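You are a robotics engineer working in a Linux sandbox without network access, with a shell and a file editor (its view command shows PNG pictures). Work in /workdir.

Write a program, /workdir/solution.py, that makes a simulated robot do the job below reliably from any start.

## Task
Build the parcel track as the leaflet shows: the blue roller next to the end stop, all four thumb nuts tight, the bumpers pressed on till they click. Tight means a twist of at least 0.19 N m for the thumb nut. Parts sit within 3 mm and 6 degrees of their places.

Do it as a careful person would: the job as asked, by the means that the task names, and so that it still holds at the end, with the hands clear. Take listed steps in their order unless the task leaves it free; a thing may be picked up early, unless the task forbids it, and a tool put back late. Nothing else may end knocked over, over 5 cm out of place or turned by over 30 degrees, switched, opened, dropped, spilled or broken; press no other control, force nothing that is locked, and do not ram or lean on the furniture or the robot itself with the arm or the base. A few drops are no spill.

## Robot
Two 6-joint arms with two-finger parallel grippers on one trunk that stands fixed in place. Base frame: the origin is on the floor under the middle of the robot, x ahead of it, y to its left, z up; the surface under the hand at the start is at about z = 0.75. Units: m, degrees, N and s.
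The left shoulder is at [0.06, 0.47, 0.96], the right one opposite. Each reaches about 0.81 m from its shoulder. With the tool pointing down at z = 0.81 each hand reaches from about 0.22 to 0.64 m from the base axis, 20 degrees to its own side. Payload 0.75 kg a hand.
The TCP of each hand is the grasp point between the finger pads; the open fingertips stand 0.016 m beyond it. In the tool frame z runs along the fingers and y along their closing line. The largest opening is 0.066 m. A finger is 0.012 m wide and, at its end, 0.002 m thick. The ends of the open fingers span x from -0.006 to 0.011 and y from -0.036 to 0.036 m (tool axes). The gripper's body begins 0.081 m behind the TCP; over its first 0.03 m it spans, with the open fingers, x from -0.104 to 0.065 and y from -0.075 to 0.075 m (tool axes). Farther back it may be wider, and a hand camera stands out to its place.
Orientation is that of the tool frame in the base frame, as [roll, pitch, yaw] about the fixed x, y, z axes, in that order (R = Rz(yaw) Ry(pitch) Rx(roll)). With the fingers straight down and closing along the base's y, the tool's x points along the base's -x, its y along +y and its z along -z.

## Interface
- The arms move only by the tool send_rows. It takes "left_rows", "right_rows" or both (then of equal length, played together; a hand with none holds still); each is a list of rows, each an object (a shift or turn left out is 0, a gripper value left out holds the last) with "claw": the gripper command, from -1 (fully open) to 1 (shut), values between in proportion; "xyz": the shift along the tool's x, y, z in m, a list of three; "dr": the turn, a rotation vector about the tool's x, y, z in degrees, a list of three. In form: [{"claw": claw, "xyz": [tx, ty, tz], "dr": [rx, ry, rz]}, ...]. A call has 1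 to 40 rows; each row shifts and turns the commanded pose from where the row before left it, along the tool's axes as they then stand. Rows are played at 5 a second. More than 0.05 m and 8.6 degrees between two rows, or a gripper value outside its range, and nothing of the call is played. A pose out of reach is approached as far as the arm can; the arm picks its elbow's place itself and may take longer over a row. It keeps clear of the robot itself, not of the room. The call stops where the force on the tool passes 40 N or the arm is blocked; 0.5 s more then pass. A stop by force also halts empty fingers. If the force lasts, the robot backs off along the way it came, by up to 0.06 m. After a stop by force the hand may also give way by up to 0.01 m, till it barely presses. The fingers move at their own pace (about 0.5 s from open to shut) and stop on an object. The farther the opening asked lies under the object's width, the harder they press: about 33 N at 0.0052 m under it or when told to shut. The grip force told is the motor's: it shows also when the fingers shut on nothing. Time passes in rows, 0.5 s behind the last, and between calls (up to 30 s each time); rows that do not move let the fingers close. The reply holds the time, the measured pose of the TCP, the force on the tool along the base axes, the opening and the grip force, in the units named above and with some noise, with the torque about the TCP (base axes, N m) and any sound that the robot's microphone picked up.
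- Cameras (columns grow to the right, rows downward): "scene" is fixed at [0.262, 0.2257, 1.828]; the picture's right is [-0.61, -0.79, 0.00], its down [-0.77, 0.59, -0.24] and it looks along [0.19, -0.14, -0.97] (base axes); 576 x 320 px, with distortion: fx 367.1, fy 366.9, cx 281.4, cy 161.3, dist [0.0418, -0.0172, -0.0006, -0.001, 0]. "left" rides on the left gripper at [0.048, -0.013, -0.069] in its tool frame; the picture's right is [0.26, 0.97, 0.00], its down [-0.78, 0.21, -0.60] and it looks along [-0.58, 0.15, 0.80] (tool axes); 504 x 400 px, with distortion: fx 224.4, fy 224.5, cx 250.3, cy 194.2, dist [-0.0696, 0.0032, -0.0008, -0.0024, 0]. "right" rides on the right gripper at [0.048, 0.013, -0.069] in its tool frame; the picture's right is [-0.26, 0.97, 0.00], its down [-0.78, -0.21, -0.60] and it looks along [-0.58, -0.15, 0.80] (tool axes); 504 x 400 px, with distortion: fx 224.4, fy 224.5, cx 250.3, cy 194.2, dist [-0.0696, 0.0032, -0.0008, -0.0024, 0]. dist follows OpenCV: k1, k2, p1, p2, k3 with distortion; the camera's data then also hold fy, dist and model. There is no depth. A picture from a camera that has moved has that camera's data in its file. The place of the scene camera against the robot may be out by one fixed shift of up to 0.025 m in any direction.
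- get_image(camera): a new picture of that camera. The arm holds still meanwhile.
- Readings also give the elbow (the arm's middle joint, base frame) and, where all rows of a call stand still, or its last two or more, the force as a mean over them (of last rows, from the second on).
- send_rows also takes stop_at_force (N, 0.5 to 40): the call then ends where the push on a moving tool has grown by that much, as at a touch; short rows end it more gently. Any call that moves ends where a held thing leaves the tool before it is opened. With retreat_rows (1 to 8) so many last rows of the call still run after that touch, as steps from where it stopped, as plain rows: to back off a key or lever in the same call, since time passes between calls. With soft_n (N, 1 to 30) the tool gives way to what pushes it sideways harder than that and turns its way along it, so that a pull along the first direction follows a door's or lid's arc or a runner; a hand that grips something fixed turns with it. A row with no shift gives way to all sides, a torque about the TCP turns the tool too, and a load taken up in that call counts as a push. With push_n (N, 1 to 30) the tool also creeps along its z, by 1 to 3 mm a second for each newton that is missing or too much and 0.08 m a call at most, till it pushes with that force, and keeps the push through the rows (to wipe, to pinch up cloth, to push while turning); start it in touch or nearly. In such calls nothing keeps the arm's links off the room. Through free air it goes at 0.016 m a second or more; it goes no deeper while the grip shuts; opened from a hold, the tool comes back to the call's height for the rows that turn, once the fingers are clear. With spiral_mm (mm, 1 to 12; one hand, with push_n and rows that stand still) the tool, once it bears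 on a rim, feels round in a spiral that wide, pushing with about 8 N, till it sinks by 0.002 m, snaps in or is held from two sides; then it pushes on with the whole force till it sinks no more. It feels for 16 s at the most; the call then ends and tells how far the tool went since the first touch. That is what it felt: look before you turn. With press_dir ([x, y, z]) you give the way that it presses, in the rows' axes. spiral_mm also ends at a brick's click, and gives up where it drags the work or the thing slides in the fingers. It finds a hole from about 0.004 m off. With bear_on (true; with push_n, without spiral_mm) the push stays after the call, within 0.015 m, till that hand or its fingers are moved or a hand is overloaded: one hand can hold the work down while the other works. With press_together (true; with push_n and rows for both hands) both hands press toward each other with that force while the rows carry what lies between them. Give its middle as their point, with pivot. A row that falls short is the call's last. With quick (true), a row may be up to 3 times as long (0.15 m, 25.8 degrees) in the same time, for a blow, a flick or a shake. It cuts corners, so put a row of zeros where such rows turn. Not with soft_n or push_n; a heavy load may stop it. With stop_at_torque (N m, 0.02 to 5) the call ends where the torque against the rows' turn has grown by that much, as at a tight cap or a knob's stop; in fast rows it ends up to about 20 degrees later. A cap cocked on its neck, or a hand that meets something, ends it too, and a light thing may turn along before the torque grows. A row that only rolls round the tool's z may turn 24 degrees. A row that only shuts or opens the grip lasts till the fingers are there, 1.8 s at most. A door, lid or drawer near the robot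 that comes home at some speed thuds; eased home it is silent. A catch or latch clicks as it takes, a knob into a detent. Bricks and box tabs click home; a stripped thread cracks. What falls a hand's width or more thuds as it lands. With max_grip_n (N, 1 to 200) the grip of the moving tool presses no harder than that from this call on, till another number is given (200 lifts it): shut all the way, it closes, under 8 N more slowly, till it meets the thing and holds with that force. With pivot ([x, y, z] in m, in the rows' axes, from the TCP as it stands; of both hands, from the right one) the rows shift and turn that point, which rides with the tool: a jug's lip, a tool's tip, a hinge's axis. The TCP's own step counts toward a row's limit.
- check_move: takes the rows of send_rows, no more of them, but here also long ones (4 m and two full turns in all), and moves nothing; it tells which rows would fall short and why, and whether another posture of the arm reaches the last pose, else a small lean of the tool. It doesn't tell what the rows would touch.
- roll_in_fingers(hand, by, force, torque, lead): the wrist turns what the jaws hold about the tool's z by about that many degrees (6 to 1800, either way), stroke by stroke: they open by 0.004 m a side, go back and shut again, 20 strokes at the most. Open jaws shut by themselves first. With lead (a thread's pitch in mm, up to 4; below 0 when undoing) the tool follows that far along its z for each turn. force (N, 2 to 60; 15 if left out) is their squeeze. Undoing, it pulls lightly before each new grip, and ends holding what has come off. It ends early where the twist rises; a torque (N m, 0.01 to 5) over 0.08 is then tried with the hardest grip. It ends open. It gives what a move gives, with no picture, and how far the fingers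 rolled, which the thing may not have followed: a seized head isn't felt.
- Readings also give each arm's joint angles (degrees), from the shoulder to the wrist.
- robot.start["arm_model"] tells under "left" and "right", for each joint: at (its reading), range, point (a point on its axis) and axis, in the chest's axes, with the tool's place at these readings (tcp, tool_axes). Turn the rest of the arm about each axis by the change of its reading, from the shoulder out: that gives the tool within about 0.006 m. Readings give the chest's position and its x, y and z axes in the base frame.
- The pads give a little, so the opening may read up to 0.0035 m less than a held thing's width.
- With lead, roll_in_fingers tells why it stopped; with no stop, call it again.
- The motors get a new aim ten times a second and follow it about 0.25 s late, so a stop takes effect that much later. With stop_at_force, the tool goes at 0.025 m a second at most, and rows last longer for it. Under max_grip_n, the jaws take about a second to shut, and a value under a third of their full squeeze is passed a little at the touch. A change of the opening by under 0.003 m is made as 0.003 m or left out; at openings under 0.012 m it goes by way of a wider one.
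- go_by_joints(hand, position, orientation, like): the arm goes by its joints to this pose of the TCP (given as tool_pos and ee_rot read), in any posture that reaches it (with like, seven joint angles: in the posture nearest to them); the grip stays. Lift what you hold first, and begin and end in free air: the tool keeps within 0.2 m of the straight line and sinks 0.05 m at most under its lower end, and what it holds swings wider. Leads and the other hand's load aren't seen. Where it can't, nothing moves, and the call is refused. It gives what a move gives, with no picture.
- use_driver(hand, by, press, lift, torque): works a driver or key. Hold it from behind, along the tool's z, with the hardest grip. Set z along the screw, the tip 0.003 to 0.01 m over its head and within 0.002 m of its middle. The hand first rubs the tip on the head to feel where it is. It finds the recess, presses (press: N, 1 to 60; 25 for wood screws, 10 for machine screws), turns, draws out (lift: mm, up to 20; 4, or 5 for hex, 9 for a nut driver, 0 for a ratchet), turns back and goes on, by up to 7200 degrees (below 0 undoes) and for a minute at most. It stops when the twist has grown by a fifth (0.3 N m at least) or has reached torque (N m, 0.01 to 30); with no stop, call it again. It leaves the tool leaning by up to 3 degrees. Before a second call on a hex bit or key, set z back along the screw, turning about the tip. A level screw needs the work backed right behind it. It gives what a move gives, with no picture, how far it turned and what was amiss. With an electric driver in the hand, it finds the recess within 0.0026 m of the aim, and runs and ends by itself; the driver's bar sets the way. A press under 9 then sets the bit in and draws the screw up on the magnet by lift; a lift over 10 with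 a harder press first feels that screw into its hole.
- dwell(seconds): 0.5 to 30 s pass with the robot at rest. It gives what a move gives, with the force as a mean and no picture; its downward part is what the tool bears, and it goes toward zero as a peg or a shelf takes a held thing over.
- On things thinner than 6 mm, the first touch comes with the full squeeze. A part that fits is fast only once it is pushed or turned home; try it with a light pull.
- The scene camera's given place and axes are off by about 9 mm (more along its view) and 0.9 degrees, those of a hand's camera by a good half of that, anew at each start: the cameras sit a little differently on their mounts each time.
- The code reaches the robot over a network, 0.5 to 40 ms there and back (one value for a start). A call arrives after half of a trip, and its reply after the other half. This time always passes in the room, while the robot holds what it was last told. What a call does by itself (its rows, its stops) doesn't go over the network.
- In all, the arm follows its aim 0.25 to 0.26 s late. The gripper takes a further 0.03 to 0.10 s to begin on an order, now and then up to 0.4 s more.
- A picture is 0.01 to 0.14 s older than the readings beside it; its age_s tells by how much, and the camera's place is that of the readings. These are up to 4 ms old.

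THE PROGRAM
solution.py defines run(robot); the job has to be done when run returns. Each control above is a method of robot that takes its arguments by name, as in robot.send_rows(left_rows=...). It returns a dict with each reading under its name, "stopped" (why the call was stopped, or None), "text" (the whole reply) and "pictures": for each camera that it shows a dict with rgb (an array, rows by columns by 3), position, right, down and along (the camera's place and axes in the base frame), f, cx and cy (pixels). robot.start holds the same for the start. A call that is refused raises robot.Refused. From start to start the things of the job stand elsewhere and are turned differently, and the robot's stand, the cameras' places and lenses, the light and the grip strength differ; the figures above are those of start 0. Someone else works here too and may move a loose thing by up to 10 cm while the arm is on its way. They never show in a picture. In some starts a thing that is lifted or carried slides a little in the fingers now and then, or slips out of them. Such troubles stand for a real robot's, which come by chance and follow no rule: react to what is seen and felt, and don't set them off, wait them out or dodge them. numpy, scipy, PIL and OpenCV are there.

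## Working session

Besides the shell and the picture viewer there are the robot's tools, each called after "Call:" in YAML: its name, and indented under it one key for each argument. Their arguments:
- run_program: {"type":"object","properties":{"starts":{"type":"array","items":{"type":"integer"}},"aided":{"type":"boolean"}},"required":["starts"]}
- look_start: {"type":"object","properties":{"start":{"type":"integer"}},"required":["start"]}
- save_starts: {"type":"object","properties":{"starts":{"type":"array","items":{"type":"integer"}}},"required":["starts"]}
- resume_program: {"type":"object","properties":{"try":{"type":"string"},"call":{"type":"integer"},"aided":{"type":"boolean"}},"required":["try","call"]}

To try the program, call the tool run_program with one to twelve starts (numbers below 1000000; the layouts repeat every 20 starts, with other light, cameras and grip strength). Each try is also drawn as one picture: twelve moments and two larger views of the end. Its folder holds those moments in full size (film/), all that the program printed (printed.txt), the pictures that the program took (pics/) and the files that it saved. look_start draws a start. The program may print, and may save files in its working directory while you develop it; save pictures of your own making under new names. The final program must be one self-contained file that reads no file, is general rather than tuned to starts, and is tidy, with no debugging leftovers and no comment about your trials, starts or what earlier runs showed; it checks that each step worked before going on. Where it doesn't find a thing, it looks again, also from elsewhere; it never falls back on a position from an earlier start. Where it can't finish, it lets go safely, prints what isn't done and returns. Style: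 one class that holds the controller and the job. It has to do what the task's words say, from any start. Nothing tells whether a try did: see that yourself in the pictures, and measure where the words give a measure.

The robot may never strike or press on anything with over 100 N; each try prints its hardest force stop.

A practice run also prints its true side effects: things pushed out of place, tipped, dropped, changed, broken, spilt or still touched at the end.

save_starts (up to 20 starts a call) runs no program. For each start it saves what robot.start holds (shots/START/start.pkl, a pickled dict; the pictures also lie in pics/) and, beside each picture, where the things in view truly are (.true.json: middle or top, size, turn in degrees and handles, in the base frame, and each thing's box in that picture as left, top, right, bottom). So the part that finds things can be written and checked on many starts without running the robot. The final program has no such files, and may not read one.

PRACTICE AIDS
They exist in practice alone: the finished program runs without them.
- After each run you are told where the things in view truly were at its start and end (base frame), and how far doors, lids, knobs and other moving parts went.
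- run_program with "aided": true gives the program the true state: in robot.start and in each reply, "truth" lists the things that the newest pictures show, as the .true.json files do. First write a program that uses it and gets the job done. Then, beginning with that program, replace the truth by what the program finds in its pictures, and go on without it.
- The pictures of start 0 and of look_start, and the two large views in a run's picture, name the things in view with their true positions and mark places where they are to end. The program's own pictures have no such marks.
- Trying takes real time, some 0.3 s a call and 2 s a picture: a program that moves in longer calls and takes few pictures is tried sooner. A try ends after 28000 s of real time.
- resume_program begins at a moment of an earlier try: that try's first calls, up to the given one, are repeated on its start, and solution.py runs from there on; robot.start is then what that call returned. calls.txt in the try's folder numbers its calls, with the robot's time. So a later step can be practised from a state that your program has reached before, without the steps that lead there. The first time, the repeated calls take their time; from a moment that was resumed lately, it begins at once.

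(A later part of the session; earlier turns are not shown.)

Call:
run_program:
  starts: [192,193,194,195,196,197,198,199,200,201,202,205]

```text
start 192: the program ran to its end; ended at 1909 s after 821 calls; force stops 0; side effects: none; picture: runs/049_start192/film.png
truly, at the start (base frame, m): steel roller middle [0.449, 0.295, 0.771], turned 0.0 degrees; steel roller middle [0.245, 0.295, 0.771], turned 0.0 degrees; steel roller middle [0.5, 0.295, 0.771], turned 0.0 degrees; steel roller middle [0.296, 0.295, 0.771], turned 0.0 degrees; steel roller middle [0.551, 0.295, 0.771], turned 0.0 degrees; steel roller middle [0.398, 0.295, 0.771], turned 0.0 degrees; brake roller middle [0.347, 0.295, 0.771], turned 0.0 degrees; end stop middle [0.4, -0.43, 0.789], turned -90.0 degrees; side guide middle [0.322, -0.05, 0.765], turned -90.0 degrees; side guide middle [0.236, -0.093, 0.765], turned -84.0 degrees; entry bumper middle [0.515, -0.3, 0.769], turned -90.0 degrees; thumb nut middle [0.43, -0.3, 0.767], turned -90.0 degrees; thumb nut middle [0.433, -0.371, 0.767], turned 6.0 degrees; entry bumper middle [0.515, -0.362, 0.769], turned -90.0 degrees; thumb nut middle [0.355, -0.3, 0.767], turned -90.0 degrees; thumb nut middle [0.269, -0.405, 0.767], turned 175.0 degrees
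truly, at the end (base frame, m): steel roller middle [0.458, 0.005, 0.796], turned -90.0 degrees; steel roller middle [0.459, -0.086, 0.796], turned -90.0 degrees; steel roller middle [0.46, 0.051, 0.796], turned -90.0 degrees; steel roller middle [0.458, -0.132, 0.796], turned -90.0 degrees; steel roller middle [0.458, 0.098, 0.796], turned -90.0 degrees; steel roller middle [0.457, -0.04, 0.796], turned -90.0 degrees; brake roller middle [0.46, -0.178, 0.796], turned -90.0 degrees; end stop middle [0.459, -0.222, 0.809], turned -90.0 degrees; side guide middle [0.535, -0.041, 0.811], turned -90.0 degrees; side guide middle [0.383, -0.04, 0.811], turned -90.0 degrees; entry bumper middle [0.535, 0.143, 0.815], turned -122.0 degrees; thumb nut middle [0.382, -0.155, 0.827], turned -58.0 degrees; thumb nut middle [0.535, 0.074, 0.827], turned 52.0 degrees; entry bumper middle [0.383, 0.144, 0.815], turned -113.0 degrees; thumb nut middle [0.534, -0.156, 0.827], turned 13.0 degrees; thumb nut middle [0.383, 0.075, 0.827], turned -162.0 degrees

start 193: the program ran to its end; ended at 2343 s after 1175 calls; force stops 0; side effects: none; picture: runs/049_start193/film.png
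truly, at the start (base frame, m): steel roller middle [0.599, 0.395, 0.771], turned 0.0 degrees; steel roller middle [0.395, 0.395, 0.771], turned 0.0 degrees; steel roller middle [0.65, 0.395, 0.771], turned 0.0 degrees; steel roller middle [0.446, 0.395, 0.771], turned 0.0 degrees; steel roller middle [0.701, 0.395, 0.771], turned 0.0 degrees; steel roller middle [0.548, 0.395, 0.771], turned 0.0 degrees; brake roller middle [0.497, 0.395, 0.771], turned 0.0 degrees; end stop middle [0.55, -0.33, 0.789], turned -90.0 degrees; side guide middle [0.472, 0.05, 0.765], turned -90.0 degrees; side guide middle [0.388, 0.122, 0.765], turned 96.0 degrees; entry bumper middle [0.665, -0.2, 0.769], turned -90.0 degrees; thumb nut middle [0.58, -0.2, 0.767], turned -90.0 degrees; thumb nut middle [0.58, -0.262, 0.767], turned -90.0 degrees; entry bumper middle [0.665, -0.262, 0.769], turned -90.0 degrees; thumb nut middle [0.505, -0.2, 0.767], turned -90.0 degrees; thumb nut middle [0.412, -0.281, 0.767], turned 45.0 degrees
truly, at the end (base frame, m): steel roller middle [0.609, 0.152, 0.796], turned -90.0 degrees; steel roller middle [0.609, 0.061, 0.796], turned -90.0 degrees; steel roller middle [0.608, 0.198, 0.796], turned -90.0 degrees; steel roller middle [0.608, 0.015, 0.796], turned -90.0 degrees; steel roller middle [0.61, -0.031, 0.796], turned -90.0 degrees; steel roller middle [0.61, 0.106, 0.796], turned -90.0 degrees; brake roller middle [0.611, -0.077, 0.796], turned -90.0 degrees; end stop middle [0.611, -0.121, 0.809], turned -90.0 degrees; side guide middle [0.686, 0.062, 0.811], turned -90.0 degrees; side guide middle [0.533, 0.061, 0.811], turned 90.0 degrees; entry bumper middle [0.684, 0.245, 0.815], turned -142.0 degrees; thumb nut middle [0.533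, -0.055, 0.827], turned -89.0 degrees; thumb nut middle [0.532, 0.175, 0.827], turned -112.0 degrees; entry bumper middle [0.532, 0.244, 0.815], turned -79.0 degrees; thumb nut middle [0.685, -0.054, 0.827], turned 170.0 degrees; thumb nut middle [0.684, 0.176, 0.827], turned 103.0 degrees

start 194: the program ran to its end; ended at 1911 s after 831 calls; force stops 0; side effects: none; picture: runs/049_start194/film.png
truly, at the start (base frame, m): steel roller middle [0.499, 0.395, 0.771], turned 0.0 degrees; steel roller middle [0.295, 0.395, 0.771], turned 0.0 degrees; steel roller middle [0.55, 0.395, 0.771], turned 0.0 degrees; steel roller middle [0.346, 0.395, 0.771], turned 0.0 degrees; steel roller middle [0.601, 0.395, 0.771], turned 0.0 degrees; steel roller middle [0.448, 0.395, 0.771], turned 0.0 degrees; brake roller middle [0.397, 0.395, 0.771], turned 0.0 degrees; end stop middle [0.45, -0.33, 0.789], turned -90.0 degrees; side guide middle [0.372, 0.05, 0.765], turned -90.0 degrees; side guide middle [0.316, 0.07, 0.765], turned -90.0 degrees; entry bumper middle [0.565, -0.2, 0.769], turned -90.0 degrees; thumb nut middle [0.48, -0.2, 0.767], turned -90.0 degrees; thumb nut middle [0.477, -0.28, 0.767], turned 77.0 degrees; entry bumper middle [0.565, -0.262, 0.769], turned -90.0 degrees; thumb nut middle [0.405, -0.2, 0.767], turned -90.0 degrees; thumb nut middle [0.306, -0.274, 0.767], turned -23.0 degrees
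truly, at the end (base frame, m): steel roller middle [0.507, 0.106, 0.796], turned -90.0 degrees; steel roller middle [0.508, 0.013, 0.796], turned -90.0 degrees; steel roller middle [0.508, 0.152, 0.796], turned -90.0 degrees; steel roller middle [0.509, -0.032, 0.796], turned -90.0 degrees; steel roller middle [0.508, 0.197, 0.796], turned -90.0 degrees; steel roller middle [0.507, 0.06, 0.796], turned -90.0 degrees; brake roller middle [0.509, -0.078, 0.796], turned -90.0 degrees; end stop middle [0.509, -0.122, 0.809], turned -90.0 degrees; side guide middle [0.585, 0.059, 0.811], turned -90.0 degrees; side guide middle [0.432, 0.061, 0.811], turned -90.0 degrees; entry bumper middle [0.585, 0.243, 0.815], turned -108.0 degrees; thumb nut middle [0.432, -0.055, 0.827], turned -76.0 degrees; thumb nut middle [0.584, 0.174, 0.827], turned 151.0 degrees; entry bumper middle [0.433, 0.244, 0.815], turned -119.0 degrees; thumb nut middle [0.584, -0.056, 0.827], turned -144.0 degrees; thumb nut middle [0.432, 0.175, 0.827], turned 18.0 degrees

start 195: the program ran to its end; ended at 2266 s after 1091 calls; force stops 0; side effects: none; picture: runs/049_start195/film.png
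truly, at the start (base frame, m): steel roller middle [0.599, 0.395, 0.771], turned 0.0 degrees; steel roller middle [0.395, 0.395, 0.771], turned 0.0 degrees; steel roller middle [0.65, 0.395, 0.771], turned 0.0 degrees; steel roller middle [0.446, 0.395, 0.771], turned 0.0 degrees; steel roller middle [0.701, 0.395, 0.771], turned 0.0 degrees; steel roller middle [0.548, 0.395, 0.771], turned 0.0 degrees; brake roller middle [0.497, 0.395, 0.771], turned 0.0 degrees; end stop middle [0.55, -0.33, 0.789], turned -90.0 degrees; side guide middle [0.472, 0.05, 0.765], turned -90.0 degrees; side guide middle [0.388, -0.057, 0.765], turned 96.0 degrees; entry bumper middle [0.665, -0.2, 0.769], turned -90.0 degrees; thumb nut middle [0.58, -0.2, 0.767], turned -90.0 degrees; thumb nut middle [0.58, -0.262, 0.767], turned -90.0 degrees; entry bumper middle [0.665, -0.262, 0.769], turned -90.0 degrees; thumb nut middle [0.505, -0.2, 0.767], turned -90.0 degrees; thumb nut middle [0.47, -0.277, 0.767], turned -32.0 degrees
truly, at the end (base frame, m): steel roller middle [0.609, 0.152, 0.796], turned -90.0 degrees; steel roller middle [0.609, 0.06, 0.796], turned -90.0 degrees; steel roller middle [0.609, 0.197, 0.796], turned -90.0 degrees; steel roller middle [0.609, 0.014, 0.796], turned -90.0 degrees; steel roller middle [0.61, -0.032, 0.796], turned -90.0 degrees; steel roller middle [0.61, 0.106, 0.796], turned -90.0 degrees; brake roller middle [0.61, -0.078, 0.796], turned 90.0 degrees; end stop middle [0.61, -0.122, 0.809], turned -90.0 degrees; side guide middle [0.685, 0.061, 0.811], turned -90.0 degrees; side guide middle [0.532, 0.06, 0.811], turned 90.0 degrees; entry bumper middle [0.684, 0.244, 0.815], turned -122.0 degrees; thumb nut middle [0.533, -0.055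, 0.827], turned -118.0 degrees; thumb nut middle [0.533, 0.175, 0.827], turned -145.0 degrees; entry bumper middle [0.532, 0.244, 0.815], turned -77.0 degrees; thumb nut middle [0.685, -0.055, 0.827], turned -27.0 degrees; thumb nut middle [0.685, 0.175, 0.827], turned 95.0 degrees

start 196: the program ran to its end; ended at 1839 s after 758 calls; force stops 0; side effects: none; picture: runs/049_start196/film.png
truly, at the start (base frame, m): steel roller middle [0.549, 0.395, 0.771], turned 0.0 degrees; steel roller middle [0.345, 0.395, 0.771], turned 0.0 degrees; steel roller middle [0.6, 0.395, 0.771], turned 0.0 degrees; steel roller middle [0.396, 0.395, 0.771], turned 0.0 degrees; steel roller middle [0.651, 0.395, 0.771], turned 0.0 degrees; steel roller middle [0.498, 0.395, 0.771], turned 0.0 degrees; brake roller middle [0.447, 0.395, 0.771], turned 0.0 degrees; end stop middle [0.5, -0.33, 0.789], turned -90.0 degrees; side guide middle [0.422, 0.05, 0.765], turned -90.0 degrees; side guide middle [0.366, 0.07, 0.765], turned -90.0 degrees; entry bumper middle [0.615, -0.2, 0.769], turned -90.0 degrees; thumb nut middle [0.53, -0.2, 0.767], turned -90.0 degrees; thumb nut middle [0.53, -0.262, 0.767], turned -90.0 degrees; entry bumper middle [0.615, -0.262, 0.769], turned -90.0 degrees; thumb nut middle [0.455, -0.2, 0.767], turned -90.0 degrees; thumb nut middle [0.455, -0.262, 0.767], turned -90.0 degrees
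truly, at the end (base frame, m): steel roller middle [0.561, 0.105, 0.796], turned -90.0 degrees; steel roller middle [0.56, 0.013, 0.796], turned -90.0 degrees; steel roller middle [0.562, 0.151, 0.796], turned -90.0 degrees; steel roller middle [0.561, -0.033, 0.796], turned -90.0 degrees; steel roller middle [0.559, 0.198, 0.796], turned -90.0 degrees; steel roller middle [0.561, 0.06, 0.796], turned -90.0 degrees; brake roller middle [0.562, -0.078, 0.796], turned -90.0 degrees; end stop middle [0.557, -0.23, 0.773], turned -101.0 degrees; side guide middle [0.422, 0.05, 0.765], turned -90.0 degrees; side guide middle [0.366, 0.07, 0.765], turned -90.0 degrees; entry bumper middle [0.616, -0.197, 0.769], turned -87.0 degrees; thumb nut middle [0.533, -0.154, 0.767], turned 44.0 degrees; thumb nut middle [0.53, -0.262, 0.767], turned -90.0 degrees; entry bumper middle [0.61, -0.277, 0.769], turned -98.0 degrees; thumb nut middle [0.455, -0.2, 0.767], turned -90.0 degrees; thumb nut middle [0.455, -0.262, 0.767], turned -92.0 degrees
Stopped: no end stop is to be found.
Not fitted: 1 x end stop.
Not fitted: 2 x side guide.
Not fitted: 2 x bumper.
Not fitted: 4 x thumb nut.

start 197: the program ran to its end; ended at 1924 s after 871 calls; force stops 0; side effects: none; picture: runs/049_start197/film.png
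truly, at the start (base frame, m): steel roller middle [0.499, 0.395, 0.771], turned 0.0 degrees; steel roller middle [0.295, 0.395, 0.771], turned 0.0 degrees; steel roller middle [0.55, 0.395, 0.771], turned 0.0 degrees; steel roller middle [0.346, 0.395, 0.771], turned 0.0 degrees; steel roller middle [0.601, 0.395, 0.771], turned 0.0 degrees; steel roller middle [0.448, 0.395, 0.771], turned 0.0 degrees; brake roller middle [0.397, 0.395, 0.771], turned 0.0 degrees; end stop middle [0.45, -0.33, 0.789], turned -90.0 degrees; side guide middle [0.372, 0.05, 0.765], turned -90.0 degrees; side guide middle [0.316, 0.07, 0.765], turned -90.0 degrees; entry bumper middle [0.565, -0.2, 0.769], turned -90.0 degrees; thumb nut middle [0.48, -0.2, 0.767], turned -90.0 degrees; thumb nut middle [0.48, -0.262, 0.767], turned -90.0 degrees; entry bumper middle [0.565, -0.262, 0.769], turned -90.0 degrees; thumb nut middle [0.405, -0.2, 0.767], turned -90.0 degrees; thumb nut middle [0.394, -0.288, 0.767], turned 155.0 degrees
truly, at the end (base frame, m): steel roller middle [0.509, 0.106, 0.796], turned -90.0 degrees; steel roller middle [0.51, 0.014, 0.796], turned -90.0 degrees; steel roller middle [0.51, 0.152, 0.796], turned -90.0 degrees; steel roller middle [0.508, -0.032, 0.796], turned -90.0 degrees; steel roller middle [0.51, 0.197, 0.796], turned -90.0 degrees; steel roller middle [0.509, 0.06, 0.796], turned -90.0 degrees; brake roller middle [0.51, -0.078, 0.796], turned 90.0 degrees; end stop middle [0.509, -0.122, 0.809], turned -90.0 degrees; side guide middle [0.585, 0.06, 0.811], turned -90.0 degrees; side guide middle [0.432, 0.061, 0.811], turned -90.0 degrees; entry bumper middle [0.586, 0.243, 0.815], turned -39.0 degrees; thumb nut middle [0.433, -0.055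, 0.827], turned -117.0 degrees; thumb nut middle [0.586, 0.174, 0.827], turned 38.0 degrees; entry bumper middle [0.434, 0.244, 0.815], turned -66.0 degrees; thumb nut middle [0.585, -0.056, 0.827], turned -35.0 degrees; thumb nut middle [0.434, 0.175, 0.827], turned -117.0 degrees

start 198: the program ran to its end; ended at 1909 s after 886 calls; force stops 0; side effects: none; picture: runs/049_start198/film.png
truly, at the start (base frame, m): steel roller middle [0.499, 0.395, 0.771], turned 0.0 degrees; steel roller middle [0.295, 0.395, 0.771], turned 0.0 degrees; steel roller middle [0.55, 0.395, 0.771], turned 0.0 degrees; steel roller middle [0.346, 0.395, 0.771], turned 0.0 degrees; steel roller middle [0.601, 0.395, 0.771], turned 0.0 degrees; steel roller middle [0.448, 0.395, 0.771], turned 0.0 degrees; brake roller middle [0.397, 0.395, 0.771], turned 0.0 degrees; end stop middle [0.45, -0.33, 0.789], turned -90.0 degrees; side guide middle [0.372, 0.05, 0.765], turned -90.0 degrees; side guide middle [0.298, 0.106, 0.765], turned -76.0 degrees; entry bumper middle [0.565, -0.2, 0.769], turned -90.0 degrees; thumb nut middle [0.48, -0.2, 0.767], turned -90.0 degrees; thumb nut middle [0.483, -0.274, 0.767], turned -113.0 degrees; entry bumper middle [0.565, -0.262, 0.769], turned -90.0 degrees; thumb nut middle [0.405, -0.2, 0.767], turned -90.0 degrees; thumb nut middle [0.319, -0.281, 0.767], turned -106.0 degrees
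truly, at the end (base frame, m): steel roller middle [0.508, 0.106, 0.796], turned -90.0 degrees; steel roller middle [0.51, 0.015, 0.796], turned -90.0 degrees; steel roller middle [0.51, 0.152, 0.796], turned -90.0 degrees; steel roller middle [0.51, -0.032, 0.796], turned -90.0 degrees; steel roller middle [0.508, 0.198, 0.796], turned -90.0 degrees; steel roller middle [0.509, 0.06, 0.796], turned -90.0 degrees; brake roller middle [0.51, -0.077, 0.796], turned 90.0 degrees; end stop middle [0.509, -0.121, 0.809], turned -90.0 degrees; side guide middle [0.585, 0.06, 0.811], turned -90.0 degrees; side guide middle [0.433, 0.06, 0.811], turned -90.0 degrees; entry bumper middle [0.585, 0.244, 0.815], turned -95.0 degrees; thumb nut middle [0.433, -0.055, 0.827], turned -17.0 degrees; thumb nut middle [0.433, 0.175, 0.827], turned -21.0 degrees; entry bumper middle [0.433, 0.244, 0.815], turned -50.0 degrees; thumb nut middle [0.585, -0.055, 0.827], turned -178.0 degrees; thumb nut middle [0.585, 0.175, 0.827], turned -2.0 degrees

start 199: the program ran to its end; ended at 1902 s after 850 calls; force stops 0; side effects: none; picture: runs/049_start199/film.png
truly, at the start (base frame, m): steel roller middle [0.499, 0.395, 0.771], turned 0.0 degrees; steel roller middle [0.295, 0.395, 0.771], turned 0.0 degrees; steel roller middle [0.55, 0.395, 0.771], turned 0.0 degrees; steel roller middle [0.346, 0.395, 0.771], turned 0.0 degrees; steel roller middle [0.601, 0.395, 0.771], turned 0.0 degrees; steel roller middle [0.448, 0.395, 0.771], turned 0.0 degrees; brake roller middle [0.397, 0.395, 0.771], turned 0.0 degrees; end stop middle [0.45, -0.33, 0.789], turned -90.0 degrees; side guide middle [0.372, 0.05, 0.765], turned -90.0 degrees; side guide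 middle [0.316, 0.07, 0.765], turned -90.0 degrees; entry bumper middle [0.565, -0.2, 0.769], turned -90.0 degrees; thumb nut middle [0.48, -0.2, 0.767], turned -90.0 degrees; thumb nut middle [0.48, -0.262, 0.767], turned -90.0 degrees; entry bumper middle [0.568, -0.293, 0.769], turned 108.0 degrees; thumb nut middle [0.405, -0.2, 0.767], turned -90.0 degrees; thumb nut middle [0.387, -0.291, 0.767], turned 146.0 degrees
truly, at the end (base frame, m): steel roller middle [0.51, 0.105, 0.796], turned -90.0 degrees; steel roller middle [0.51, 0.013, 0.796], turned -90.0 degrees; steel roller middle [0.509, 0.152, 0.796], turned -90.0 degrees; steel roller middle [0.51, -0.032, 0.796], turned -90.0 degrees; steel roller middle [0.508, 0.198, 0.796], turned -90.0 degrees; steel roller middle [0.509, 0.059, 0.796], turned -90.0 degrees; brake roller middle [0.509, -0.078, 0.796], turned -90.0 degrees; end stop middle [0.509, -0.122, 0.809], turned -90.0 degrees; side guide middle [0.585, 0.06, 0.811], turned -90.0 degrees; side guide middle [0.433, 0.06, 0.811], turned -90.0 degrees; entry bumper middle [0.586, 0.243, 0.815], turned -56.0 degrees; thumb nut middle [0.432, -0.055, 0.827], turned -108.0 degrees; thumb nut middle [0.585, 0.174, 0.827], turned 27.0 degrees; entry bumper middle [0.434, 0.244, 0.815], turned 136.0 degrees; thumb nut middle [0.584, -0.056, 0.827], turned -29.0 degrees; thumb nut middle [0.433, 0.175, 0.827], turned -125.0 degrees

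start 200: the program ran to its end; ended at 2027 s after 932 calls; force stops 0; side effects: none; picture: runs/049_start200/film.png
truly, at the start (base frame, m): steel roller middle [0.549, 0.395, 0.771], turned 0.0 degrees; steel roller middle [0.345, 0.395, 0.771], turned 0.0 degrees; steel roller middle [0.6, 0.395, 0.771], turned 0.0 degrees; steel roller middle [0.396, 0.395, 0.771], turned 0.0 degrees; steel roller middle [0.651, 0.395, 0.771], turned 0.0 degrees; steel roller middle [0.498, 0.395, 0.771], turned 0.0 degrees; brake roller middle [0.447, 0.395, 0.771], turned 0.0 degrees; end stop middle [0.5, -0.33, 0.789], turned -90.0 degrees; side guide middle [0.422, 0.05, 0.765], turned -90.0 degrees; side guide middle [0.318, 0.04, 0.765], turned -93.0 degrees; entry bumper middle [0.621, -0.211, 0.769], turned -15.0 degrees; thumb nut middle [0.53, -0.2, 0.767], turned -90.0 degrees; thumb nut middle [0.53, -0.262, 0.767], turned -90.0 degrees; entry bumper middle [0.615, -0.262, 0.769], turned -90.0 degrees; thumb nut middle [0.455, -0.2, 0.767], turned -90.0 degrees; thumb nut middle [0.435, -0.286, 0.767], turned 40.0 degrees
truly, at the end (base frame, m): steel roller middle [0.56, 0.105, 0.796], turned -90.0 degrees; steel roller middle [0.561, 0.014, 0.796], turned -90.0 degrees; steel roller middle [0.56, 0.152, 0.796], turned -90.0 degrees; steel roller middle [0.56, -0.033, 0.796], turned -90.0 degrees; steel roller middle [0.559, 0.198, 0.796], turned -90.0 degrees; steel roller middle [0.559, 0.06, 0.796], turned -90.0 degrees; brake roller middle [0.561, -0.078, 0.796], turned 90.0 degrees; end stop middle [0.56, -0.122, 0.809], turned -90.0 degrees; side guide middle [0.636, 0.061, 0.811], turned -90.0 degrees; side guide middle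 [0.483, 0.06, 0.811], turned -90.0 degrees; entry bumper middle [0.635, 0.244, 0.815], turned 30.0 degrees; thumb nut middle [0.484, -0.055, 0.827], turned -132.0 degrees; thumb nut middle [0.636, 0.175, 0.827], turned -14.0 degrees; entry bumper middle [0.483, 0.244, 0.815], turned -38.0 degrees; thumb nut middle [0.636, -0.055, 0.827], turned -49.0 degrees; thumb nut middle [0.484, 0.175, 0.827], turned 68.0 degrees

start 201: the program ran to its end; ended at 2283 s after 1022 calls; force stops 1, the hardest at 40 N; side effects: none; picture: runs/049_start201/film.png
truly, at the start (base frame, m): steel roller middle [0.549, 0.245, 0.771], turned 0.0 degrees; steel roller middle [0.345, 0.245, 0.771], turned 0.0 degrees; steel roller middle [0.6, 0.245, 0.771], turned 0.0 degrees; steel roller middle [0.396, 0.245, 0.771], turned 0.0 degrees; steel roller middle [0.651, 0.245, 0.771], turned 0.0 degrees; steel roller middle [0.498, 0.245, 0.771], turned 0.0 degrees; brake roller middle [0.447, 0.245, 0.771], turned 0.0 degrees; end stop middle [0.5, -0.48, 0.789], turned -90.0 degrees; side guide middle [0.422, -0.1, 0.765], turned -90.0 degrees; side guide middle [0.337, -0.092, 0.765], turned 97.0 degrees; entry bumper middle [0.615, -0.35, 0.769], turned -90.0 degrees; thumb nut middle [0.53, -0.35, 0.767], turned -90.0 degrees; thumb nut middle [0.53, -0.412, 0.767], turned -90.0 degrees; entry bumper middle [0.615, -0.412, 0.769], turned -90.0 degrees; thumb nut middle [0.455, -0.35, 0.767], turned -90.0 degrees; thumb nut middle [0.426, -0.443, 0.767], turned 25.0 degrees
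truly, at the end (base frame, m): steel roller middle [0.559, -0.09, 0.796], turned 90.0 degrees; steel roller middle [0.561, 0.001, 0.796], turned -90.0 degrees; steel roller middle [0.561, -0.136, 0.796], turned 90.0 degrees; steel roller middle [0.56, -0.045, 0.796], turned -91.0 degrees; steel roller middle [0.559, -0.183, 0.796], turned 90.0 degrees; steel roller middle [0.56, 0.048, 0.796], turned -90.0 degrees; brake roller middle [0.561, -0.228, 0.796], turned 90.0 degrees; end stop middle [0.56, -0.272, 0.809], turned -90.0 degrees; side guide middle [0.636, -0.092, 0.811], turned -90.0 degrees; side guide middle [0.484, -0.09, 0.811], turned 90.0 degrees; entry bumper middle [0.637, 0.093, 0.815], turned -49.0 degrees; thumb nut middle [0.483, -0.205, 0.827], turned -62.0 degrees; thumb nut middle [0.485, 0.025, 0.827], turned -159.0 degrees; entry bumper middle [0.485, 0.094, 0.815], turned -50.0 degrees; thumb nut middle [0.635, -0.206, 0.827], turned -168.0 degrees; thumb nut middle [0.637, 0.024, 0.827], turned 16.0 degrees

start 202: the program ran to its end; ended at 2224 s after 1063 calls; force stops 0; side effects: none; picture: runs/049_start202/film.png
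truly, at the start (base frame, m): steel roller middle [0.599, 0.295, 0.771], turned 0.0 degrees; steel roller middle [0.395, 0.295, 0.771], turned 0.0 degrees; steel roller middle [0.65, 0.295, 0.771], turned 0.0 degrees; steel roller middle [0.446, 0.295, 0.771], turned 0.0 degrees; steel roller middle [0.701, 0.295, 0.771], turned 0.0 degrees; steel roller middle [0.548, 0.295, 0.771], turned 0.0 degrees; brake roller middle [0.497, 0.295, 0.771], turned 0.0 degrees; end stop middle [0.55, -0.43, 0.789], turned -90.0 degrees; side guide middle [0.472, -0.05, 0.765], turned -90.0 degrees; side guide middle [0.416, -0.03, 0.765], turned -90.0 degrees; entry bumper middle [0.665, -0.3, 0.769], turned -90.0 degrees; thumb nut middle [0.58, -0.3, 0.767], turned -90.0 degrees; thumb nut middle [0.58, -0.362, 0.767], turned -90.0 degrees; entry bumper middle [0.665, -0.362, 0.769], turned -90.0 degrees; thumb nut middle [0.505, -0.3, 0.767], turned -90.0 degrees; thumb nut middle [0.489, -0.384, 0.767], turned -19.0 degrees
truly, at the end (base frame, m): steel roller middle [0.61, -0.04, 0.796], turned -90.0 degrees; steel roller middle [0.608, 0.052, 0.796], turned -90.0 degrees; steel roller middle [0.61, -0.086, 0.796], turned -90.0 degrees; steel roller middle [0.61, 0.005, 0.796], turned -90.0 degrees; steel roller middle [0.608, -0.132, 0.796], turned -90.0 degrees; steel roller middle [0.61, 0.098, 0.796], turned -90.0 degrees; brake roller middle [0.61, -0.178, 0.796], turned -90.0 degrees; end stop middle [0.609, -0.222, 0.809], turned -90.0 degrees; side guide middle [0.685, -0.04, 0.811], turned -90.0 degrees; side guide middle [0.532, -0.04, 0.811], turned -90.0 degrees; entry bumper middle [0.685, 0.144, 0.815], turned -31.0 degrees; thumb nut middle [0.533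, -0.155, 0.827], turned -63.0 degrees; thumb nut middle [0.685, 0.075, 0.827], turned -3.0 degrees; entry bumper middle [0.533, 0.144, 0.815], turned -57.0 degrees; thumb nut middle [0.685, -0.155, 0.827], turned -151.0 degrees; thumb nut middle [0.533, 0.075, 0.827], turned 21.0 degrees

start 205: the program ran to its end; ended at 589 s after 312 calls; force stops 0; side effects: rt roller4 is still touched; picture: runs/049_start205/film.png
truly, at the start (base frame, m): steel roller middle [0.599, 0.345, 0.771], turned 0.0 degrees; steel roller middle [0.395, 0.345, 0.771], turned 0.0 degrees; steel roller middle [0.65, 0.345, 0.771], turned 0.0 degrees; steel roller middle [0.446, 0.345, 0.771], turned 0.0 degrees; steel roller middle [0.701, 0.345, 0.771], turned 0.0 degrees; steel roller middle [0.548, 0.345, 0.771], turned 0.0 degrees; brake roller middle [0.497, 0.345, 0.771], turned 0.0 degrees; end stop middle [0.55, -0.38, 0.789], turned -90.0 degrees; side guide middle [0.472, 0.0, 0.765], turned -90.0 degrees; side guide middle [0.416, 0.02, 0.765], turned -90.0 degrees; entry bumper middle [0.665, -0.25, 0.769], turned -90.0 degrees; thumb nut middle [0.58, -0.25, 0.767], turned -90.0 degrees; thumb nut middle [0.58, -0.312, 0.767], turned -90.0 degrees; entry bumper middle [0.665, -0.312, 0.769], turned -90.0 degrees; thumb nut middle [0.505, -0.25, 0.767], turned -90.0 degrees; thumb nut middle [0.452, -0.327, 0.767], turned -167.0 degrees
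truly, at the end (base frame, m): steel roller middle [0.612, 0.148, 0.796], turned -90.0 degrees; steel roller middle [0.61, 0.056, 0.796], turned -90.0 degrees; steel roller middle [0.447, 0.298, 0.771], turned -178.0 degrees; steel roller middle [0.609, 0.011, 0.796], turned -90.0 degrees; steel roller middle [0.621, 0.235, 0.851], turned -76.0 degrees; steel roller middle [0.61, 0.102, 0.796], turned -90.0 degrees; brake roller middle [0.497, 0.345, 0.771], turned -180.0 degrees; end stop middle [0.55, -0.38, 0.789], turned -90.0 degrees; side guide middle [0.472, 0.0, 0.765], turned -90.0 degrees; side guide middle [0.416, 0.02, 0.765], turned -90.0 degrees; entry bumper middle [0.665, -0.25, 0.769], turned -90.0 degrees; thumb nut middle [0.58, -0.25, 0.767], turned -90.0 degrees; thumb nut middle [0.58, -0.312, 0.767], turned -90.0 degrees; entry bumper middle [0.665, -0.312, 0.769], turned -90.0 degrees; thumb nut middle [0.505, -0.25, 0.767], turned -90.0 degrees; thumb nut middle [0.452, -0.327, 0.767], turned -167.0 degrees
Stopped: the left arm cannot reach there.
The hands are not clear: the left arm cannot reach there.
Not fitted: 1 x end stop.
Not fitted: 2 x side guide.
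Not fitted: 1 x blue roller.
Not fitted: 2 x steel roller.
Not fitted: 2 x bumper.
Not fitted: 4 x thumb nut.
```

```bash
cd /workdir; ls; ls runs/049_start196 runs/049_start205; wc -l src/*; cat runs/049_start205/printed.txt | tail -30; cat runs/049_start196/printed.txt | tail
```

```text
ba.py
crop.py
dev.py
dev2.py
dev3.py
e1.py
e10.py
e11.py
e12.py
e13.py
e14.py
e15.py
e16.py
e17.py
e18.py
e19.py
e2.py
e20.py
e3.py
e4.py
e5.py
e6.py
e7.py
e8.py
e9.py
ed.py
fake.py
final.py
geo.py
lg.sh
lib0.py
map.npy
mk.sh
mkfinal.sh
mo.py
mont.py
p1.py
p10.py
p11.py
p12.py
p13.py
p14.py
p15.py
p16.py
p2.py
p3.py
p4.py
p5.py
p6.py
p7.py
p8.py
p9.py
pics
runs
shots
sm.py
sn.py
solution.py
spots.json
src
src_bak1
src_bak10
src_bak11
src_bak12
src_bak13
src_bak2
src_bak3
src_bak4
src_bak5
src_bak6
src_bak7
src_bak8
src_bak9
start0
t1.py
t10.py
t100.py
t101.py
t102.py
t103.py
t104.py
t105.py
t106.py
t11.py
t12.py
t13.py
t14.py
t15.py
t16.py
t17.py
t2.py
t20.py
t21.py
t22.py
t23.py
t24.py
t25.py
t26.py
t27.py
t28.py
t29.py
t3.py
t30.py
t31.py
t32.py
t33.py
t34.py
t35.py
t36.py
t37.py
t38.py
t39.py
t4.py
t40.py
t41.py
t42.py
t43.py
t44.py
t45.py
t46.py
t47.py
t48.py
t49.py
t5.py
t50.py
t51.py
t52.py
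t53.py
t54.py
t55.py
t56.py
t57.py
t58.py
t59.py
t6.py
t60.py
t61.py
t62.py
t63.py
t64.py
t65.py
t66.py
t67.py
t68.py
t69.py
t7.py
t70.py
t71.py
t72.py
t73.py
t74.py
t75.py
t76.py
t77.py
t8.py
t80.py
t81.py
t9.py
t93.py
t94.py
t95.py
t96.py
t97.py
t98.py
t99.py
v
zo.py
runs/049_start196:
calls.txt
film
film.png
pics
printed.txt
solution.py

runs/049_start205:
calls.txt
film
film.png
pics
printed.txt
solution.py
     6 src/0_head.txt
    81 src/a_geom.py
   104 src/b_arm.py
   371 src/c_vision.py
   144 src/d_parts.py
   460 src/e_core.py
   525 src/f_job.py
   240 src/g_nuts.py
   117 src/g_stray.py
   111 src/g_zflow.py
   103 src/x_dev.py
  2262 total
Stopped: the left arm cannot reach there.
The hands are not clear: the left arm cannot reach there.
Not fitted: 1 x end stop.
Not fitted: 2 x side guide.
Not fitted: 1 x blue roller.
Not fitted: 2 x steel roller.
Not fitted: 2 x bumper.
Not fitted: 4 x thumb nut.
Stopped: no end stop is to be found.
Not fitted: 1 x end stop.
Not fitted: 2 x side guide.
Not fitted: 2 x bumper.
Not fitted: 4 x thumb nut.
```

```bash
cd /workdir; cat src/a_geom.py src/b_arm.py
```

```text
import itertools

import cv2
import numpy as np
from scipy.linalg import block_diag
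from scipy.spatial import ConvexHull
from scipy.spatial.transform import Rotation

EX, EY, EZ = np.eye(3)


def rating(option):
    """Options are compared by the cost or score that they begin with."""
    return option[0]


# ---------------------------------------------------------------- rigid motions

def unit(v):
    return np.asarray(v, float) / np.linalg.norm(v)


def turn(axis, degrees):
    return Rotation.from_rotvec(unit(axis) * np.radians(degrees)).as_matrix()


def pose(position=(0, 0, 0), rotation=None):
    T = np.eye(4)
    T[:3, 3] = position
    if rotation is not None:
        T[:3, :3] = rotation
    return T


def inverse(T):
    return pose(-T[:3, :3].T @ T[:3, 3], T[:3, :3].T)


def carry(T, points):
    return np.asarray(points, float) @ T[:3, :3].T + T[:3, 3]


def rotvec(R):
    return Rotation.from_matrix(R).as_rotvec()


def motion(twist, centre=(0, 0, 0)):
    """The motion that turns by twist[3:] (rad) about centre and then shifts by twist[:3]."""
    R = Rotation.from_rotvec(twist[3:]).as_matrix()
    return pose(twist[:3] + np.asarray(centre) - R @ np.asarray(centre), R)


def difference(A, B):
    """The twist about B's origin that takes pose B to pose A."""
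    return np.r_[A[:3, 3] - B[:3, 3], rotvec(A[:3, :3] @ B[:3, :3].T)]


def lever(arm):
    """Maps a twist about one point to the same twist about a point that lies arm away."""
    L = np.eye(6)
    L[:3, 3:] = np.cross(np.eye(3), arm).T
    return L


def raised(T, height):
    return pose((0, 0, height)) @ T


def beside(attempt):
    """Small level shifts that wind outward from no shift at all."""
    return 0.0006 * np.sqrt(attempt) * np.array([np.cos(2.4 * attempt), np.sin(2.4 * attempt)])


def spread(mm, degrees, axes=np.eye(3)):
    """Covariance of a twist from its standard deviations along and about the given axes."""
    C = np.zeros((6, 6))
    C[:3, :3] = axes @ np.diag((np.ones(3) * mm / 1000) ** 2) @ axes.T
    C[3:, 3:] = axes @ np.diag(np.radians(np.ones(3) * degrees) ** 2) @ axes.T
    return C


# ---------------------------------------------------------------- arm

HANDS = ("left", "right")
SIDE = {"left": 1, "right": -1}

# The joints' senses, the links' lengths, the wrist's farthest reach, and the elbow's angles near full stretch.
SENSE = {"left": np.array([-1, 1, 1, -1, 1, -1]), "right": np.ones(6)}
UPPER_ARM, FOREARM, WRIST = np.array([0.05955, 0, 0.3]), 0.3, 0.1998
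REACH, STRAIGHTEST, STRAIGHT = 0.6015, np.radians(25.2), 11.2
TRUNK_FRONT, TRUNK_TOP = 0.179, 0.84
DOWN, FINGERTIP = np.diag([-1.0, 1.0, -1.0]), np.array([(-0.0022, 0, 0.016), (0.0071, 0, 0.016)])
JOINT_RANGE = np.radians([[-100, -60, 14, -150, 6, -168], [100, 68, 160, 150, 120, 168]])
STIFFNESS = np.array([100, 265, 227, 20, 40, 15.0])
DEAD_ZONE = np.radians([0.03, 0.03, 0.05, 0.1, 0.07, 0.15])


def other(hand):
    return HANDS[hand == HANDS[0]]


def shoulder(hand):
    return pose((0.06, 0.47 * SIDE[hand], 0.96))


def claw_for(opening):
    return float(np.clip(1 - opening / 0.033, -1, 1))


def about_y(angle):
    c, s = np.cos(angle), np.sin(angle)
    return np.array([[c, 0, s], [0, 1, 0], [-s, 0, c]])


def about_z(angle):
    c, s = np.cos(angle), np.sin(angle)
    return np.array([[c, -s, 0], [s, c, 0], [0, 0, 1]])


def chain(q):
    """The tool's pose from the shoulder, and the twist that each joint gives it."""
    upper = about_z(q[0]) @ about_y(q[1])
    fore = upper @ about_y(q[2]) @ about_z(q[3])
    tool = fore @ about_y(q[4]) @ about_z(q[5])
    elbow = upper @ UPPER_ARM
    wrist = elbow + FOREARM * fore[:, 2]
    tip = wrist + WRIST * tool[:, 2]
    axes = np.array([EZ, upper[:, 1], upper[:, 1], fore[:, 2], fore[:, 1], tool[:, 2]])
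    levers = np.array([tip, tip, tip - elbow, tip - wrist, tip - wrist, tip - wrist])
    return pose(tip, tool), np.vstack([np.cross(axes, levers).T, axes.T])


def joints_for(T):
    """Joint angles for a tool pose given from the shoulder, elbow up; None where it is out of reach."""
    w = T[:3, 3] - WRIST * T[:3, 2]
    upper, crook = np.linalg.norm(UPPER_ARM), np.arctan2(UPPER_ARM[0], UPPER_ARM[2])
    cosine = (w @ w - upper ** 2 - FOREARM ** 2) / (2 * upper * FOREARM)
    if w @ w > REACH ** 2 or cosine < -1:
        return None
    bend = np.arccos(cosine)
    waist = np.arctan2(w[1], w[0])
    lift = np.arctan2(np.hypot(w[0], w[1]), w[2]) - np.arctan2(FOREARM * np.sin(bend), upper + FOREARM * cosine)
    M = (about_z(waist) @ about_y(lift + bend)).T @ T[:3, :3]
    return np.array([waist, lift - crook, bend + crook, np.arctan2(M[1, 2], M[0, 2]),
                     np.arccos(np.clip(M[2, 2], -1, 1)), np.arctan2(M[2, 1], -M[2, 0])])


def friction_band(q):
    """How far each joint rests from its command after it has risen (first row) and fallen (second row)."""
    load = -chain(q)[1][2]
    return np.radians([(-0.11, -0.4, -0.3, -0.15, -0.13, -0.12) + load * (0, 1.45, 1.5, 4.5, 1.5, 0),
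                       (0.14, 0.15, 0.0, 0.08, 0.12, 0.1) + load * (0, 3.5, 2.6, 4.5, 1.5, 0)])


def finger(side, opening):
    """One finger in the tool's frame; only the sharp outline near its tip counts as edges."""
    def placed(mm):
        return np.array(mm, float) / 1000 * (1, side, 1) + (0, side * opening / 2, 0)

    heel, toe, back = (-2.2, 0, 16), (7.1, 0, 16), (7.1, 3.1, 16)
    wedge = polyhedron(placed([heel, toe, back, (-2.2, 2, 16), (-25.5, 6.35, -50), (-25.5, 18, -50),
                               (15.65, 20.3, -25), (15.65, 5, -25), (12, 7, -50), (12, 24, -50)]), "robot", edges=False)
    lines = [placed(line) for line in ((heel, (-16.2, 3.8, -23.6)), (heel, toe), (back, (13.9, 16.9, -16.8)))]
    wedge["points"] = np.vstack([np.linspace(a, b, n)[1:-1] for (a, b), n in zip(lines, (42, 14, 42))])
    wedge["tangents"] = np.vstack([[unit(b - a)] * n for (a, b), n in zip(lines, (40, 12, 40))])
    section = ((15.65, -25), (21.5, -42), (24, -50), (21, -58), (12, -85), (-24, -85), (-28, -58), (-25.5, -50))
    root = polyhedron(placed([(x, y, z) for x, z in section for y in (2 - z / 11, 20.3 if z > -30 else 27)]),
                      "robot", edges=False)
    return [wedge, root]


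def palm(hand):
    """Finger rail, motor housing, the block on its back, and the hand camera on its bracket, in the tool's frame."""
    y = -13 * SIDE[hand]
    spans = [((-32, 28), (-75, 75), (-115, -81)), ((-36, 32), (-40, 40), (-200, -115)),
             ((-104, -36), (-27, 27), (-135, -81)), ((26, 52), (y - 6, y + 6), (-94, -78))]
    R = turn(EZ, -15 * SIDE[hand]) @ turn(EY, -37)
    camera = (48, y, -69) + np.array(list(itertools.product((-9, 9), (-9, 9), (-18, -0.5)))) @ R.T
    return ([box(*(np.array(span) / 1000), "robot", edges=False) for span in spans]
            + [polyhedron(camera / 1000, "robot", edges=False)])


FINGER_SKIN, PALM_SKIN = skin(finger(1, 0), 0.0035), {hand: skin(palm(hand), 0.008) for hand in HANDS}
```

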